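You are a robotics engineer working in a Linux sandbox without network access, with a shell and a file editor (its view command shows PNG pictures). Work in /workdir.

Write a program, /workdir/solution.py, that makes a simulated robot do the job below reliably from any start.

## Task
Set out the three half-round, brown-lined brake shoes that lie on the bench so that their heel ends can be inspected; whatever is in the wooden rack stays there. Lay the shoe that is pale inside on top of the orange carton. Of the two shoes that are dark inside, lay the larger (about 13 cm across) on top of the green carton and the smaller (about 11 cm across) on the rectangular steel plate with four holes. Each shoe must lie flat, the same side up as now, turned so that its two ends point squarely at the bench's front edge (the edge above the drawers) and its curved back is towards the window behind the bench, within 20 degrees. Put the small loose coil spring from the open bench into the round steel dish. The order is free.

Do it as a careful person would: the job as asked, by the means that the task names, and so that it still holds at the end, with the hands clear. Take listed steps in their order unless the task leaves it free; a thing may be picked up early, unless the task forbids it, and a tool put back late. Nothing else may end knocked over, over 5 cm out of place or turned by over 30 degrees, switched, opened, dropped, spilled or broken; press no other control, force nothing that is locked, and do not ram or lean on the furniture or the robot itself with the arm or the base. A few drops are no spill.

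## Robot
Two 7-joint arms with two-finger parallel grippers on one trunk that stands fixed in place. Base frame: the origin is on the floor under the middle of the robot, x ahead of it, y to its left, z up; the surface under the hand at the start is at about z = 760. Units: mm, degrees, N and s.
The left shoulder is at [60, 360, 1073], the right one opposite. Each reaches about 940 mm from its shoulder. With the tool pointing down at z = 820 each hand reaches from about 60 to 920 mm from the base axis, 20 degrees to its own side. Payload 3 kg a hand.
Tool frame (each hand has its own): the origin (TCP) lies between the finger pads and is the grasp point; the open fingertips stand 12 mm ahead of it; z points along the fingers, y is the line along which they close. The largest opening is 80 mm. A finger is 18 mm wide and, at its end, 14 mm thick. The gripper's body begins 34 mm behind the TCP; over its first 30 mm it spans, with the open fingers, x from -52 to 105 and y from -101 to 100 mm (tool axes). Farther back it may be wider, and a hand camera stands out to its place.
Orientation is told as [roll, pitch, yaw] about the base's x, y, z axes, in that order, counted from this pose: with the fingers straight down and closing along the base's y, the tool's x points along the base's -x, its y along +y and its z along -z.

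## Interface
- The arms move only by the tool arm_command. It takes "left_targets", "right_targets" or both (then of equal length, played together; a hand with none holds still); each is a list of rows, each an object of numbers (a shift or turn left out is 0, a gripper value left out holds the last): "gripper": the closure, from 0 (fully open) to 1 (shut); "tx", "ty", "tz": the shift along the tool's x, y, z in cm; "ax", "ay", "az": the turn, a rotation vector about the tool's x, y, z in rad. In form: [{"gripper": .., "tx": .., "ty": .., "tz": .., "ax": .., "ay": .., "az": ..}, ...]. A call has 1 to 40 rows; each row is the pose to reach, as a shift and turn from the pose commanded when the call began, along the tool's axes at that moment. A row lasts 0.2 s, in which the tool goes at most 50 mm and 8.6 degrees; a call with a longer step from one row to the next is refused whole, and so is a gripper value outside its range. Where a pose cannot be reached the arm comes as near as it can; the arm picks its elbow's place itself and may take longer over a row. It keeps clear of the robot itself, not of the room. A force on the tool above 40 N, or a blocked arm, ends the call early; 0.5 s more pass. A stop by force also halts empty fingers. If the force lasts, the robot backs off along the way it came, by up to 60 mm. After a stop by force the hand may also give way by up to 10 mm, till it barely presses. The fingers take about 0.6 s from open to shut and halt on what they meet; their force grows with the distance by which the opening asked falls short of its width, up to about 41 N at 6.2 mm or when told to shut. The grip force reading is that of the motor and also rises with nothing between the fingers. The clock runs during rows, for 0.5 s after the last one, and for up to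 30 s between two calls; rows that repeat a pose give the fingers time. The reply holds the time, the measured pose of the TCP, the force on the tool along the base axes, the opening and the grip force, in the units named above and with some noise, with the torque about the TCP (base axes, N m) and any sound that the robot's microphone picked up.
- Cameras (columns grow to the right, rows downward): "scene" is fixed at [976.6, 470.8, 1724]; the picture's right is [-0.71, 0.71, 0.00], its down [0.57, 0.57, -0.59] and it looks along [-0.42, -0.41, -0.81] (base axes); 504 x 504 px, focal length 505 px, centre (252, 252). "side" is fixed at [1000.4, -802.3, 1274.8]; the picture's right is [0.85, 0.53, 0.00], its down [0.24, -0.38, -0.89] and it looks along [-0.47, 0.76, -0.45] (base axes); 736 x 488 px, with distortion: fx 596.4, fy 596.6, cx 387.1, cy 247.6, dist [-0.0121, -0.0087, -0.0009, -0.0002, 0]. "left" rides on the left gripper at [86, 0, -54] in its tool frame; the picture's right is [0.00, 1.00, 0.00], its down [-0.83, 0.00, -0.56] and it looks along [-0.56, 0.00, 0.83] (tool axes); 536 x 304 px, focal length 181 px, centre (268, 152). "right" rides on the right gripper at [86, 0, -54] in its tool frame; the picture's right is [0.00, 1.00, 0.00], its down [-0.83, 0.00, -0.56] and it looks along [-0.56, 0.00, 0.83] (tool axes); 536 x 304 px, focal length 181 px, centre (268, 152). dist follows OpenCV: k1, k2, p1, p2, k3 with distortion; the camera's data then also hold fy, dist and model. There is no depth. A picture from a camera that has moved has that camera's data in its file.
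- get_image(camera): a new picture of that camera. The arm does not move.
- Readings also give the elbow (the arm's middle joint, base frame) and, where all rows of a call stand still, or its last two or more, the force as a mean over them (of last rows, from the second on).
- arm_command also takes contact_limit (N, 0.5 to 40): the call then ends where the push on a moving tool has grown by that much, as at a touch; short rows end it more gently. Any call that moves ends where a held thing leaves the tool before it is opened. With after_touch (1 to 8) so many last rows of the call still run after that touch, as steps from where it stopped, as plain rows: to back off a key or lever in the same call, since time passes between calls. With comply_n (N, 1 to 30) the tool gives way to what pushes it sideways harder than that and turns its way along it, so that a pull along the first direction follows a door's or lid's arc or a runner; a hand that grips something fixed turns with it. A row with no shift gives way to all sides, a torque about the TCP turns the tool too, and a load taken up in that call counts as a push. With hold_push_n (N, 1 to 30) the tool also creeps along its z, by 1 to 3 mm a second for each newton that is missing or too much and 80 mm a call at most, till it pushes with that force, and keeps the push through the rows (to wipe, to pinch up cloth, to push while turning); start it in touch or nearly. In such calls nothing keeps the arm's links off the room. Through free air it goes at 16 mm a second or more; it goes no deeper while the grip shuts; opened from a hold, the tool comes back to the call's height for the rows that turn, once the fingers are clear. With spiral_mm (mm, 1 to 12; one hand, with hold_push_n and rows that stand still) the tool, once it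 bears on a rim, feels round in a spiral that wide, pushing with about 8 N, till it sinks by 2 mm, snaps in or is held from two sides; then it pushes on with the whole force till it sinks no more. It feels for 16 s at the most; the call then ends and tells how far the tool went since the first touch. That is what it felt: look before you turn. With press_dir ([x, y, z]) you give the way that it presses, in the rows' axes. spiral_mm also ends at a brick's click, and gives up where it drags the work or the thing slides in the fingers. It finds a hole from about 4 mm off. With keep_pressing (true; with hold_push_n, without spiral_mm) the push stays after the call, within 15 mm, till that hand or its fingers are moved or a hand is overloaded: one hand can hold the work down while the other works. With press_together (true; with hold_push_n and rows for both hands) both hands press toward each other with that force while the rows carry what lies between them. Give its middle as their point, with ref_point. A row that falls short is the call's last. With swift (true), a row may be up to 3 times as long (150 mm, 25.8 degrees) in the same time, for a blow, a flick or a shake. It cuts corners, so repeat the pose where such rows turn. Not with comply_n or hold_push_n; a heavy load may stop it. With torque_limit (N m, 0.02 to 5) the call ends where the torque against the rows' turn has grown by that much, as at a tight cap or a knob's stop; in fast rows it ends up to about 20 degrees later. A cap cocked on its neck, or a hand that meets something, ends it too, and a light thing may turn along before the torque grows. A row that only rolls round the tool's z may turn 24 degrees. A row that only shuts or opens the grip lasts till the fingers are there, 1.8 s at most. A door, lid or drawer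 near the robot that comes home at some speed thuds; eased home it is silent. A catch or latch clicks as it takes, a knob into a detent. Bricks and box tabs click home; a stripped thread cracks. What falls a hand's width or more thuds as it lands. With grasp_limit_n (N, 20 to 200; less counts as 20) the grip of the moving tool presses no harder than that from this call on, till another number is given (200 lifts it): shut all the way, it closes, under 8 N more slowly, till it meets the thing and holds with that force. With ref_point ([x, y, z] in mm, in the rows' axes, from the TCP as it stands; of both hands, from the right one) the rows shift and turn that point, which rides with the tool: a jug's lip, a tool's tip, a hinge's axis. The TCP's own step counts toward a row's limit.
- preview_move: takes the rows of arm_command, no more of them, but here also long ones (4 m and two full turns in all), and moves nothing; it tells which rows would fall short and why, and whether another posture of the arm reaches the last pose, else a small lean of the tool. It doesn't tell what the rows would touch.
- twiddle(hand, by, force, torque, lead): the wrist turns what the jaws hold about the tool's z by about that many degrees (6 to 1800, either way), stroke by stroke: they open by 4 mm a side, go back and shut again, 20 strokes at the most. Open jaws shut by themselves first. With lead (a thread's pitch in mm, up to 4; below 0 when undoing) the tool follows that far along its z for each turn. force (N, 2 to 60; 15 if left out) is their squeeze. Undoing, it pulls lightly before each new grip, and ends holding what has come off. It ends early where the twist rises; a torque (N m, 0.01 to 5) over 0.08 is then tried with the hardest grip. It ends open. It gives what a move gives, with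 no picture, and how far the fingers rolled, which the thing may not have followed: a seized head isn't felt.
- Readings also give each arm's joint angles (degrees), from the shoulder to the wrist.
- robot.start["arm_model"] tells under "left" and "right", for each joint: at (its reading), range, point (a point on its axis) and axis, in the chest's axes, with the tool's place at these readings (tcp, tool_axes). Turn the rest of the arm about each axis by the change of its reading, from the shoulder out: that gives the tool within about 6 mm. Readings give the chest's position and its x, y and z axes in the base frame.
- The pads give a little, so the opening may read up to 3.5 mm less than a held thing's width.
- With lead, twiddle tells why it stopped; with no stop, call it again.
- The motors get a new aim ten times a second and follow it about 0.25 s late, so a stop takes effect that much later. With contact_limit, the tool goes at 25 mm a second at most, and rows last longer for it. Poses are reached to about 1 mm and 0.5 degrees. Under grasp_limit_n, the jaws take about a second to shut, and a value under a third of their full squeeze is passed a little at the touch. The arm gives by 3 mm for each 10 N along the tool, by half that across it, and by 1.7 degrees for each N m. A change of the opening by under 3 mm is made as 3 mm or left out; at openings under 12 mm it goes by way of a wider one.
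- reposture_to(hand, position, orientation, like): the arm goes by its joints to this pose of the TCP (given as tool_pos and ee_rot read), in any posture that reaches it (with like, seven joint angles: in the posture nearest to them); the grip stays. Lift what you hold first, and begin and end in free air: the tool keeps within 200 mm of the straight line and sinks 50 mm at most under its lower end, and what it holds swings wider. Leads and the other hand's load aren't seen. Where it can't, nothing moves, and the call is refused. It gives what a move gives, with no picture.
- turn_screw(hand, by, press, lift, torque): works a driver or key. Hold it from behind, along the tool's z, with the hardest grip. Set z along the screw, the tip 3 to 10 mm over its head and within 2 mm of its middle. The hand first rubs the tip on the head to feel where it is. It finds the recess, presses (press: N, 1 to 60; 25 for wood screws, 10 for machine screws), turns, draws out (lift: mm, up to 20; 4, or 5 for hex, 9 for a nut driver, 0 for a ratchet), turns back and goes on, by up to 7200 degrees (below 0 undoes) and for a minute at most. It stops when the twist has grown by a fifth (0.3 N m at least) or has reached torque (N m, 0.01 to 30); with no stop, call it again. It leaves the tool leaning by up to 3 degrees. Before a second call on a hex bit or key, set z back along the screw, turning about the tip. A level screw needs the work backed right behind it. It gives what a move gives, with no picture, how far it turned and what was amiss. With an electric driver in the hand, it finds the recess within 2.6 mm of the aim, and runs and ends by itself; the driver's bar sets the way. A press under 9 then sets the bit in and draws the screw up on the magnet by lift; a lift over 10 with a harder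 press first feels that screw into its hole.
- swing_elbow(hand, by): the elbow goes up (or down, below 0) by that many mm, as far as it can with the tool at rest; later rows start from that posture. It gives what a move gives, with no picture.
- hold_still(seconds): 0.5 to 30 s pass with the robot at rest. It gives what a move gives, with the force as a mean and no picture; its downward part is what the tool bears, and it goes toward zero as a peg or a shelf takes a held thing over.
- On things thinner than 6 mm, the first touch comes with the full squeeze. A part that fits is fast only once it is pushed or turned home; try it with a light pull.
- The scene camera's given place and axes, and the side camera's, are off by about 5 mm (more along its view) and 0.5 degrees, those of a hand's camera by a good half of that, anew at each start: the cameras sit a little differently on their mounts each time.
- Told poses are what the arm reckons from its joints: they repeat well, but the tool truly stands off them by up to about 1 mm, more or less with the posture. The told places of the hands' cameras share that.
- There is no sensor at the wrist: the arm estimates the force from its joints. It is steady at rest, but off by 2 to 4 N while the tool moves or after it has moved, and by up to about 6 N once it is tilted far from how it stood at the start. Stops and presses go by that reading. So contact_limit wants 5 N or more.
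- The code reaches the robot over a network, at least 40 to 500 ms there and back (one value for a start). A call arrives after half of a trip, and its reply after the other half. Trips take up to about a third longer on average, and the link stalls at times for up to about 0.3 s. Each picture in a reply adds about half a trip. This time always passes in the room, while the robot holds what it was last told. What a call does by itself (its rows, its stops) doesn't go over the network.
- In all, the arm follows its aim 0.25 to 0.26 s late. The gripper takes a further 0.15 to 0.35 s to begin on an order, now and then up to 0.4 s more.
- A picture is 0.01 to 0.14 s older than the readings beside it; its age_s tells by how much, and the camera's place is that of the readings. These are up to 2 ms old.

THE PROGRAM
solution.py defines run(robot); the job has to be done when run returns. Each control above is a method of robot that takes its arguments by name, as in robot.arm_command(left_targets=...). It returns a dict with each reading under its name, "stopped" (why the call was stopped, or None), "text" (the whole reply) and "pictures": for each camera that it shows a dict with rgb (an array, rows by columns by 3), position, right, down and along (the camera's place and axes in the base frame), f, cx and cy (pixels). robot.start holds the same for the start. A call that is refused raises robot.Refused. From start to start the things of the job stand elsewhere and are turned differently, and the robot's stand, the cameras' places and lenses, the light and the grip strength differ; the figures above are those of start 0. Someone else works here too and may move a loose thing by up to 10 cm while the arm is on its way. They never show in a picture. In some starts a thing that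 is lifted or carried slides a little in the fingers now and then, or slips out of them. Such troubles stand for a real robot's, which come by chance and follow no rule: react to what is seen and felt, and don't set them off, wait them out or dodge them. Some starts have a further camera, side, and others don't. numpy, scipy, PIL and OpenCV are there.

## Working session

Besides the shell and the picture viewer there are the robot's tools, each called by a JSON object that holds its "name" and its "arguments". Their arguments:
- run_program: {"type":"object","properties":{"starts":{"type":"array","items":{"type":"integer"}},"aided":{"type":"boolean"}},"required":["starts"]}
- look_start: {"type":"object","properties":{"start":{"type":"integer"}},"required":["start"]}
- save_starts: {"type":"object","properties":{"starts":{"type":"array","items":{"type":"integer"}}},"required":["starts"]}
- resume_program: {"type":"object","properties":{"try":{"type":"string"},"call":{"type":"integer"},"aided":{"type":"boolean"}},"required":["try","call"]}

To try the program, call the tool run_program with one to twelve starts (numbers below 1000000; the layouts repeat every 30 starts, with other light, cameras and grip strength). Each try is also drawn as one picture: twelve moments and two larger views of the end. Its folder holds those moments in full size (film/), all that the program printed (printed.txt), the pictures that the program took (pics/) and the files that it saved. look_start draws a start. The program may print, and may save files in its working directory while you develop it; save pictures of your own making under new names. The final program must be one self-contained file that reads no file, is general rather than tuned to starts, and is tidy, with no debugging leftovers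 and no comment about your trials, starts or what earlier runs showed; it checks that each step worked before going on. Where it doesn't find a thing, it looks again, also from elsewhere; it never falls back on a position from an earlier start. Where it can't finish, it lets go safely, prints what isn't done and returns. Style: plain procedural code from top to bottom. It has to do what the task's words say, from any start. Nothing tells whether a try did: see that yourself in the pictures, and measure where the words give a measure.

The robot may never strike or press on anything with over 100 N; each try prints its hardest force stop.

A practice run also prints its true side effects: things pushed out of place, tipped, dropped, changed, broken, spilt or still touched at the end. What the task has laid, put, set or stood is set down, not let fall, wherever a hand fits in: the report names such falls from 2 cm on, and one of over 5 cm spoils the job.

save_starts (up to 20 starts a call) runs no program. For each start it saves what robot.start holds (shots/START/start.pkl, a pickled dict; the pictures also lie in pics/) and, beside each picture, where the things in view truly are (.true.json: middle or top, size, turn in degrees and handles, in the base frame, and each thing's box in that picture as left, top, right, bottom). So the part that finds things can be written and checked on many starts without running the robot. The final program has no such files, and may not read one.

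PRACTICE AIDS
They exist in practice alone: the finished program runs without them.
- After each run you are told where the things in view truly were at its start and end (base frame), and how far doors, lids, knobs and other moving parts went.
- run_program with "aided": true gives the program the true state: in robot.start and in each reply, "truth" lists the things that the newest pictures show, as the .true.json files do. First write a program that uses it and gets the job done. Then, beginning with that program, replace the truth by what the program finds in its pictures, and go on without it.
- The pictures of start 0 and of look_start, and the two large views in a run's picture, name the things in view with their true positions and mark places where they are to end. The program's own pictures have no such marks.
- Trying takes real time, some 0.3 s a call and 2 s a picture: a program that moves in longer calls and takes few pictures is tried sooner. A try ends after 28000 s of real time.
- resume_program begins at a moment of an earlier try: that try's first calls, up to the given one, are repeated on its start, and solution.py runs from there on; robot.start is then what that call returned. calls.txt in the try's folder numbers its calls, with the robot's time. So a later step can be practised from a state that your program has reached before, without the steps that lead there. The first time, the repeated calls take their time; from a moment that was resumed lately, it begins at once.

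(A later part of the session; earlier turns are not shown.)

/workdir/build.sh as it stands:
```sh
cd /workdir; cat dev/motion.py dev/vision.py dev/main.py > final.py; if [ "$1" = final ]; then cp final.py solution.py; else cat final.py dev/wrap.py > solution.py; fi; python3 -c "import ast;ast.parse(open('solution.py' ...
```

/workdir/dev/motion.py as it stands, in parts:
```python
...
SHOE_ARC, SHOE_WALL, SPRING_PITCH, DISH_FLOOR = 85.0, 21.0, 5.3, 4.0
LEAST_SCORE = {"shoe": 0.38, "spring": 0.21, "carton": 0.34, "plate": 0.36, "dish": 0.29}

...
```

```bash
cd /workdir && cat dev/main.py
```

```text
def forms(thing):
    """The shapes in which a thing may be found."""
    return ("spring", "fallen spring") if "spring" in thing else (thing,)


def form_now(job, thing):
    return next((kind for kind in forms(thing) if kind in job.places), None)


def forget(job, thing):
    for kind in forms(thing):
        job.places.pop(kind, None)


def least_score(kind):
    return LEAST_SCORE[kind.split()[-1]]


def identify(job, views, thing, low, high):
    """Finds a thing between two corners, on the bench or on a support, and notes its place. Tells whether it did."""
    if thing in TARGET:
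        forget(job, thing)
    shoes = [middle(kind, place) for kind, place in job.places.items() if "shoe" in kind and "shoe" in thing]
    levels = [(None, BENCH, low, high)]
    for support in SUPPORTS if thing in TARGET else ():
        centre = job.places.get(support, np.full(2, np.inf))[:2]
        if (low - 60 < centre).all() and (centre < high + 60).all():
            levels.append((support, seat(job, support), centre - 90, centre + 90))
    best = (0.03, None, None)
    for kind in forms(thing):
        for support, *window in levels:
            for score, place in candidates(views, kind, *window, 2 + len(shoes)):
                centre = middle(kind, place)
                apart = all(np.hypot(*(centre - other)) > 14 for other in shoes)
                if apart and score - least_score(kind) > best[0] and (support is None or inset(job, support, centre) > 0):
                    best = (score - least_score(kind), kind, place)
    if best[1]:
        job.places[best[1]] = best[2]
    return best[1] is not None


def photograph(job, hand, mask_fingers=True):
    picture = job.robot.get_image(camera=hand)["pictures"][hand]
    load = load_points(*job.held[hand]) if hand in job.held else None
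    return correct(job, make_view(hand, picture, gap(job, hand) if mask_fingers else None, load))


def confirm(view, kind, place):
    """The place of a thing if the view shows it near where it is expected, else None."""
    reach = 6 if "spring" in kind else 20
    score, found = candidates([view], kind, place[2], place[:2] - reach, place[:2] + reach, 1)[0]
    return found if score > least_score(kind) + 0.08 * (np.hypot(*(found - place)[:2]) > 8) else None


def park(job, hand):
    """Takes the hand up and aside, and untwists the arm there."""
    pose = np.array([420.0, 520 * SIDE[hand], 1060, 0, 0])
    if np.linalg.norm(pose_now(job, hand) - pose) > 10:
        travel(job, hand, pose)
    like = joints(job, hand, pose[None])[0][0]
    if abs(job.reply[hand + "_joint angles"] - like).max() > 60 and pose_now(job, hand)[2] > 1000:
        job.reply = job.robot.reposture_to(hand=hand, position=pose[:3].tolist(), orientation=[0, 0, 0], like=like.tolist())
        job.yaw[hand] = 0.0


def take_turn(job, hand):
    """Makes room for one hand to work."""
    park(job, "left" if hand == "right" else "right")
    if abs(job.reply[hand + "_joint angles"][2]) > 80 and hand not in job.held:
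        park(job, hand)


def survey_poses(hand):
    if hand == "right":
        return [(450, -470, 1100, 0, 10), (450, -200, 1100, 0, 10), (620, -80, 1100, 0, 0), (640, -330, 1100, 0, 0),
                (640, -580, 1100, 0, 0), (720, -470, 1100, 80, 10), (780, -600, 1100, 160, 25), (820, -400, 1100, 175, 25),
                (790, -200, 1100, 180, 25), (600, -150, 1100, 180, 10), (580, -460, 1100, 165, 10), (520, -330, 1100, 90, 10)]
    return [(430, 450, 960, 0, 12), (430, 240, 960, 0, 12), (430, 20, 960, 0, 12), (580, 0, 960, 0, 0), (580, 230, 960, 0, 0),
            (580, 460, 960, 0, 0), (750, 440, 960, 0, 0), (750, 250, 960, 0, 0), (720, 60, 960, 0, 0), (760, 200, 960, -100, 12),
            (800, 100, 950, -180, 25), (830, 340, 950, -170, 25), (660, 440, 960, -160, 12), (660, 220, 960, -180, 12),
            (640, 0, 960, -180, 12), (500, 100, 960, -180, 12), (500, 340, 960, -160, 12)]


def survey(job):
    """Photographs the whole bench in stereo pairs, from other places each time, finds the things and charts the rest."""
    shift, pairs = np.r_[polar(45 * (job.surveys > 0), 110 * job.surveys), 0, 0, 0], []
    job.surveys += 1
    for hand in ("right", "left"):
        take_turn(job, hand)
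        for pose in survey_poses(hand) + shift:
            travel(job, hand, pose, 80)
            first = photograph(job, hand)
            if glide(job, hand, pose_now(job, hand) + np.r_[polar(40, pose[3] + 90), 0, 0, 0], 22):
                pairs.append((first, photograph(job, hand)))
        park(job, hand)
    calibrate(job, [first for first, _ in pairs])
    views = [correct(job, first) for first, _ in pairs]
    for thing in THINGS:
        forget(job, thing)
    for thing in SUPPORTS + THINGS:
        identify(job, views, thing, *WORK_AREA)
    large = sorted((paleness(views, kind, job.places[kind]), tuple(job.places.pop(kind)))
                   for kind in ("pale shoe", "large dark shoe") if kind in job.places)
    names = ["pale shoe"] if len(large) == 1 and large[0][0] > -0.27 else ["large dark shoe", "pale shoe"]
    job.places.update({kind: np.array(place) for kind, (_, place) in zip(names, large)})
    chart(job, height_map([(first, correct(job, second)) for first, second in pairs]))


def viewpoint(job, hand, point, distance, yaw, from_above=False):
    """The easiest pose from which the hand's camera sees a point from that distance, near that yaw: cost and pose."""
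    turned, lean = lattice((0, -30, 30, -60, 60, -100, 100, 180), (0, 12, 25)).T
    poses = np.column_stack([np.zeros((len(lean), 3)), yaw + turned, lean])
    poses[:, :3] = point - tool_axes(poses) @ (CAMERA_AT + distance * np.array([-0.47, 0, 0.883]))
    costs = pose_costs(job, hand, relief(job), poses, 80) + abs(turned) / 40 + ((25 - lean) / 12 if from_above else lean / 30)
    return costs.min(), poses[costs.argmin()]


def view_from(job, hand, point, distance, yaw=None, from_above=False):
    """A view of a point, or None if the hand cannot look at it."""
    cost, pose = viewpoint(job, hand, point, distance, pose_now(job, hand)[3] if yaw is None else yaw, from_above)
    if cost < TOUCHING and travel(job, hand, pose, None if hand in job.held else 80):
        return photograph(job, hand)
    return None


def search(job, hand, thing, centre):
    """Looks for a thing round a point from several sides, first near it, then farther out. Notes its target if that is near."""
    target = job.places.get(TARGET.get(thing), np.full(2, np.inf))[:2]
    views, level = [], BENCH + max(20, lookup(grow(relief(job), 40), centre).clip(0, 90))
    for reach, spread in ((130, 60), (260, 150)):
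        for offset in np.array([(0, 0), (-1, -1), (1, -1), (1, 1), (-1, 1)]) * spread:
            views.append(view_from(job, hand, np.r_[centre + offset, level], 200, from_above=True))
        views = [view for view in views if view is not None]
        if len(views) > 1 and np.hypot(*(target - centre)) < 60 + reach:
            identify(job, views, TARGET[thing], target - 110, target + 110)
        if len(views) > 1 and identify(job, views, thing, centre - reach, centre + reach):
            return True
    forget(job, thing)
    return False


def top_of(kind, place):
    return np.r_[middle(kind, place), place[2] + HEIGHT[kind]]


def alike(kind, place, other):
    """Whether two places of a thing are much the same."""
    return (place is not None and np.hypot(*(middle(kind, place) - middle(kind, other))) < 8
            and ("shoe" not in kind or abs(wrap(place[3] - other[3])) < 9))


def recheck(job, hand, kind, view):
    """Notes where a thing is now, searching if the view does not show it. Tells whether it is about where it was."""
    before = job.places[kind]
    found = None if view is None else confirm(view, kind, before)
    if found is None:
        search(job, hand, kind, middle(kind, before))
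        return False
    moved = not alike(kind, found, before)
    if kind in TARGET or moved:
        turned = 0 if kind == "spring" else wrap(2 * (found[3] - before[3])) / 2 if kind in SIDES else found[3] - before[3]
        job.places[kind] = np.r_[found[:3], before[3] + turned]
    return not moved


def back_off(job, hand, opening):
    """Opens the fingers and draws them up."""
    job.held.pop(hand, None)
    glide(job, hand, pose_now(job, hand), 10, opening)
    glide(job, hand, raised(pose_now(job, hand), 45), 15)


def holding(job, hand):
    return gap(job, hand) > 15


def pick_up(job, hand, kind, hold):
    """Looks at the thing twice on the way down and grips it. Tells whether it is held."""
    place, opening = job.places[kind], opening_for(kind, hold)
    view = view_from(job, hand, top_of(kind, place), 175, place[3] + hold[3])
    if view is not None and not recheck(job, hand, kind, view):
        return False
    if travel(job, hand, raised(to_base(hold, job.places[kind]), 42), opening):
        if not recheck(job, hand, kind, photograph(job, hand)):
            return False
        pick = to_base(hold, job.places[kind])
        glide(job, hand, raised(pick, 36), 12)
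        glide(job, hand, pick, 5, contact_limit=8)
        height = pose_now(job, hand)[2] - pick[2]
        if height < 9:
            glide(job, hand, raised(pick, height + 1.5 if height > 2 else 0), 10, 0)
            found = job.places[kind] if "spring" in kind else confirm(photograph(job, hand, False), kind, job.places[kind])
            if abs(gap(job, hand) - grip_width(kind, hold)) < 3.5 and found is not None:
                job.held[hand] = (kind, to_thing(pose_now(job, hand), found))
                return True
        back_off(job, hand, opening)
    job.failed[hand].append(to_base(hold, job.places[kind]))
    return False


def best_end(job, hand, ends):
    """The easiest of these places for what the hand holds, or None if none will do."""
    kind, hold = job.held[hand]
    heights = relief(job, without=kind)
    costs = [pose_costs(job, hand, heights, to_base(hold[None], end), opening_for(kind, hold))[0] + extra for end, extra in ends]
    return ends[np.argmin(costs)][0] if min(costs, default=np.inf) < TOUCHING else None


def carry(job, hand, end, last):
    """Brings the held thing over its end, following a target that has been moved. Returns the end reached, or None."""
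    kind, hold = job.held[hand]
    glide(job, hand, raised(pose_now(job, hand), clearance(kind)), 12)
    for _ in range(4):
        if end is None or not holding(job, hand):
            break
        if travel(job, hand, raised(to_base(hold, end), 38)):
            if not last or recheck(job, hand, TARGET[kind], photograph(job, hand)):
                return end
            end = best_end(job, hand, goals(job, kind)) if TARGET[kind] in job.places else None
    return None


def set_down(job, hand, end):
    """Lowers the held thing till it rests, and lets go. Tells whether it was still held by then."""
    kind, hold = job.held[hand]
    put = to_base(hold, end)
    glide(job, hand, raised(put, 5), 5, contact_limit=6)
    if pose_now(job, hand)[2] > put[2] + 7 and holding(job, hand):
        glide(job, hand, raised(put, 5), 2, contact_limit=11)
    if not job.reply["stopped"] and holding(job, hand):
        glide(job, hand, raised(put, -9), 1.5, contact_limit=6)
    if not holding(job, hand):
        return False
    job.places[kind] = end
    back_off(job, hand, opening_for(kind, hold))
    return True


def put_aside(job, hand):
    """Sets what the hand holds down on the bare bench nearby."""
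    (kind, hold), pose = job.held[hand], pose_now(job, hand)
    end = best_end(job, hand, [(spot, 0) for spot in free_spots(job, kind, pose[:2], pose[3] - hold[3])])
    if end is None or not travel(job, hand, raised(to_base(hold, end), 30)):
        pose = pose_now(job, hand)
        yaw = pose[3] - hold[3]
        end = np.r_[pose[:2] - turn(hold[:2], yaw), BENCH, yaw]
    return set_down(job, hand, end)


def in_place(job, thing):
    """Whether the thing lies on its target as asked, with a margin."""
    kind, target = form_now(job, thing), TARGET[thing]
    if kind is None or target not in job.places or abs(job.places[kind][2] - seat(job, target)) > 2:
        return False
    place = job.places[kind]
    if "spring" in kind:
        return inset(job, target, place[:2]) > 16
    weight = place[:2] + polar(0.6 * RADIUS[kind], place[3])
    return inset(job, target, weight) > min(SIDES[target]) / 2 - 22 and abs(wrap(place[3] - job.heading)) < 15


def inspect(job, thing, hand=None):
    """Looks at a thing again, and at its target if that is too low to tell by the thing's height."""
    kind = form_now(job, thing)
    point = top_of(kind, job.places[kind])
    hand = hand or min(SIDE, key=lambda side: viewpoint(job, side, point, 175, pose_now(job, side)[3])[0] - SIDE[side] * point[1] / 200)
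    take_turn(job, hand)
    view = view_from(job, hand, point, 175)
    if "carton" not in TARGET[kind] and TARGET[kind] in job.places and inset(job, TARGET[kind], point[:2]) > 0:
        recheck(job, hand, TARGET[kind], view)
    recheck(job, hand, kind, view)


def lay(job, thing, most_cost):
    """Takes a thing to its target, finding it again whenever it has been moved or has slipped."""
    lays = 0
    for _ in range(25):
        kind = form_now(job, thing)
        if kind is None or TARGET[kind] not in job.places or thing in job.laid and in_place(job, thing):
            return
        cost, hand, hold, end, last = plan(job, kind)
        if not cost < (TOUCHING if in_place(job, thing) else most_cost):
            return
        take_turn(job, hand)
        if not pick_up(job, hand, kind, hold):
            continue
        job.laid.discard(thing)
        reached = carry(job, hand, end, last)
        if holding(job, hand) and (put_aside(job, hand) if reached is None else set_down(job, hand, reached)):
            lays += last
            inspect(job, thing, hand)
            if reached is not None and (lays > 2 or "spring" in kind or alike(kind, job.places.get(kind), reached)):
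                job.laid.add(thing)
        else:
            del job.held[hand], job.places[kind]
            fell_at = pose_now(job, hand)
            glide(job, hand, raised(fell_at, 70), 30)
            search(job, hand, thing, fell_at[:2])


def work(job):
    """Lays out the things, crowded ones last, and goes round again for whatever is not in place on a last look."""
    for most_cost in (TOUCHING, TOUCHING, 4 * TOUCHING, 4 * TOUCHING):
        survey(job)
        for thing in THINGS:
            lay(job, thing, most_cost)
        for thing in THINGS[::-1]:
            if in_place(job, thing):
                inspect(job, thing)
        if all(in_place(job, thing) for thing in THINGS):
            return


def run(robot):
    model = {hand: {key: np.array(value, float) for key, value in robot.start["arm_model"][hand].items()} for hand in SIDE}
    job = SimpleNamespace(robot=robot, reply=robot.start, model=model, chest=np.array(robot.start["chest position"]),
                          yaw=dict.fromkeys(SIDE, 0.0), mount=dict.fromkeys(SIDE, np.zeros(6)), cast=dict.fromkeys(SIDE, np.zeros(3, np.float32)),
                          clutter=np.zeros(MAP_SIZE[::-1], np.float32), bare=np.ones(MAP_SIZE[::-1], bool), heading=0.0,
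                          places={}, held={}, laid=set(), failed={hand: [] for hand in SIDE}, surveys=0)
    try:
        work(job)
    except robot.Refused as refusal:
        print("A move was refused:", refusal)
        for hand in list(job.held):
            put_aside(job, hand)
    for hand in SIDE:
        park(job, hand)
    for thing in THINGS:
        if not in_place(job, thing):
            print(f"Not done: the {thing} is not laid out on the {TARGET[thing]}.")
```

```bash
cd /workdir && sed -i 's/"carton": 0.34/"carton": 0.31/' dev/motion.py && grep -n LEAST_SCORE dev/motion.py && bash build.sh && cat dev/wrap.py && cat dev/sum.py && ls runs | tail -15
```

```text
26:LEAST_SCORE = {"shoe": 0.38, "spring": 0.21, "carton": 0.31, "plate": 0.36, "dish": 0.29}
1073 solution.py


import pickle, traceback, sys, time
NAMES={'large aluminium brake shoe':'pale shoe','oily iron brake shoe':'large dark shoe','small iron brake shoe':'small dark shoe','clutch spring':'spring','brake shoes carton':'orange carton','piston kit carton':'green carton','sump plate':'plate','steel parts dish':'dish'}
INJECT={}
LOG=open('log.txt','w'); SHOTS=[]; TRUTH={}; J=[]; DEPTH=[0]
def fmt(x):
    if isinstance(x,np.ndarray): return '['+' '.join(f'{v:.0f}' if abs(v)>20 else f'{v:.1f}' for v in x.ravel()[:8])+']'
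    if isinstance(x,(float,np.floating)): return f'{x:.2f}'
    if isinstance(x,(tuple,list)): return '('+' '.join(fmt(v) for v in x[:6])+')'
    if isinstance(x,SimpleNamespace): return '.'
    return str(x)
def log(*a): print(' '*DEPTH[0]+' '.join(fmt(x) for x in a),file=LOG,flush=True)
def true_place(t):
    k=NAMES[t['name']]; c=np.array(t['centre'][:2]); yaw=t['yaw']
    if 'shoe' in k: yaw+=90; c=c-polar(RADIUS[k]*0.56-1.7,yaw)
    return np.array([*c,t['foot_top_z'][0],wrap(yaw),t['tilt']])
class Spy:
    def __init__(s,r): s.r=r; s.start=r.start; s.Refused=r.Refused; s.n=0; s.t=0; s.cut=None; s.dropped=[]; s.rng=np.random.default_rng(int(r.start['pictures']['left']['rgb'].sum()))
    def __getattr__(s,name):
        def f(**k):
            if name=='arm_command' and s.cut is not None:
                key=[a for a in k if 'targets' in a][0]; rows=k[key]; j=int(s.cut*len(rows)); s.cut=None
                s.r.arm_command(**{key:[dict(a,gripper=1-(gap(J[0],key[:-8])+10)/80) if i>=j else a for i,a in enumerate(rows[:j+3])]})
                r=dict(s.r.arm_command(**{key:[dict(gripper=1)]*2})); r['stopped']='INJECTED drop'; s.n+=2; log('STOP',s.n,'INJECTED',j,len(rows),np.array(r[key[:-8]+'_tool_pos'])); return r
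            s.n+=1; r=getattr(s.r,name)(**k); s.t=r.get('time_s',s.t)
            for t in r.get('truth') or []:
                if t['name'] in NAMES: TRUTH[NAMES[t['name']]]=true_place(t)
            if name=='get_image':
                h=k['camera']; j=J[0]; SHOTS.append(dict(n=s.n,tag=[fr.name for fr in traceback.extract_stack() if fr.name in TRACED],hand=h,pic=r['pictures'][h],truth=r.get('truth'),tool=tool_pose(j,h),gap=gap(j,h),held=j.held.get(h),places=dict(j.places)))
            elif name!='arm_command': log('CALL',s.n,name,k)
            elif r['stopped'] and 'as was asked' not in r['stopped']:
                h='left' if 'left_targets' in k else 'right'
                log('STOP',s.n,'t',s.t,r['stopped'][:70],np.array(r[h+'_tool_pos']),np.array(r[h+'_joint angles']),np.array(r[h+'_ft_force']))
            return r
        return f
TRACED=['survey','plan','pick_up','carry','set_down','put_aside','search','inspect','recheck','identify','lay','travel','park','tip_over']
def traced(name):
    f=globals()[name]
    def g(job,*a,**k):
        if not J: J.append(job)
        if name in('lay','survey','search','pick_up','carry','inspect'): log('>',name,*a,'n',job.robot.n)
        if name=='travel' and a[0] in job.held and sys._getframe(1).f_code.co_name=='carry':
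            thing=forms(job.held[a[0]][0])[0]
            if job.robot.dropped.count(thing)<INJECT.get(thing,0): job.robot.dropped.append(thing); job.robot.cut=job.robot.rng.uniform(0,0.85)
        if name in('recheck','identify'): LAST[0]=[]
        DEPTH[0]+=1; r=f(job,*a,**k); DEPTH[0]-=1
        if name=='travel':
            if not r and not job.reply['stopped']: log('SHORT',job.robot.n,*a,pose_now(job,a[0]),np.array(job.reply[a[0]+'_joint angles']))
        elif name in('recheck','identify'):
            kind=form_now(job,a[1]); t=TRUTH.get(forms(a[1])[0]); p=job.places.get(kind)
            log(name,kind or a[1],r,p,'score',LAST[0],*(['err',np.r_[(p-t[:4])[:3],wrap(p[3]-t[3]) if 'shoe' in kind else 0],'tilt',t[4]] if t is not None and p is not None else ['true',t]))
        elif name in('pick_up','set_down','carry'):
            log('<',name,r,'t',job.robot.t,'gap',gap(job,a[0]),job.held.get(a[0],''),pose_now(job,a[0]),np.array(job.reply[a[0]+'_joint angles']))
        elif name=='survey': log('< survey',job.mount['left'],job.mount['right'],job.heading,job.places.get('pale shoe'),TRUTH.get('pale shoe')); np.savez_compressed('map.npz',clutter=job.clutter.astype(np.float16),bare=job.bare)
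        elif name not in('park','lay','inspect'): log('<',name,r)
        return r
    globals()[name]=g
for n in TRACED:
    if n in globals(): traced(n)
LAST=[[]]; _cand=candidates
def candidates(views,*a):
    r=_cand(views,*a); LAST[0]=LAST[0]+[r[0][0]]; return r
_back=back_off
def back_off(job,hand,op):
    if hand in job.held: kind,hold=job.held[hand]; log('release at',pose_now(job,hand)[2]-hold[2]-job.places[kind][2],'gap',gap(job,hand),'STOPPED' if job.reply['stopped'] else 'NO CONTACT')
    _back(job,hand,op)
_run=run
def run(robot):
    try: _run(Spy(robot))
    except Exception: log(traceback.format_exc()); print('CRASH',traceback.format_exc()[-300:])
    finally:
        log('END',J[0].robot.t,'cpu',time.process_time(),*[(k,v) for k,v in TRUTH.items()])
        pickle.dump((SHOTS,J[0].mount,J[0].cast),open('shots.pkl','wb'))
import sys,re,glob,numpy as np
T={'pale shoe':'orange carton','large dark shoe':'green carton','small dark shoe':'plate','spring':'dish'}; R={'pale shoe':59,'large dark shoe':59,'small dark shoe':48.5}
v='-v' in sys.argv
for f in sorted(glob.glob(f'/workdir/runs/{sys.argv[1]}_start*/log.txt'),key=lambda f:int(re.findall(r'start(\d+)',f)[0])):
    L=open(f).read().splitlines(); txt='\n'.join(L); end=[l for l in L if l.startswith('END')]; out=[]
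    if end:
        P={k:np.array(x.split(),float) for k,x in re.findall(r'\(([a-z ]+) \[([^\]]*)\]\)',end[0])}
        for k,t in T.items():
            if k in P and t in P:
                p=P[k]; c=p[:2]+R.get(k,0)*.56*np.array([np.cos(np.radians(p[3])),np.sin(np.radians(p[3]))])
                out.append(f"{np.hypot(*(c-P[t][:2])):.0f}mm"+(f"/{p[3]:.0f}d" if k in R else '')+(f" TILT{p[4]:.0f}" if p[4]>3 else ''))
    print(re.findall(r'start(\d+)',f)[0],end[0].split()[1] if end else 'NOEND',*out,'| picks',txt.count('< pick_up True'),'nopick',txt.count('< pick_up False'),'slips',txt.count('held thing left'),'search',txt.count('> search'),'failed',txt.count('< search False'),'surveys',txt.count('> survey'),'repost',txt.count('reposture'),'maxcost',max([float(x) for x in re.findall(r'plan \((\S+)',txt)]+[0]),open(f.replace('log','printed')).read().strip()[:200])
    shown=0
    for l in L:
        if shown>5: break
        e=re.search(r'recheck.* True .*err \[([^\]]*)\]',l); r=re.search(r'release at (\S+)',l)
        if ('STOP ' in l and 'held thing' not in l and 'INJ' not in l) or 'SHORT' in l or 'Traceback' in l or 'Error' in l or 'NO CONTACT' in l or 'put_aside' in l or (r and abs(float(r[1]))>3) or (e and (abs(np.array(e[1].split(),float))>[6,6,5,7]).any()) or v and re.search('STOP |recheck.*False|search',l): print('   ',l.strip()[:150]); shown+=1
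010_start15
010_start18
010_start19
011_start30
011_start31
011_start32
011_start33
011_start34
011_start35
011_start36
011_start37
011_start38
011_start39
011_start40
011_start41
```

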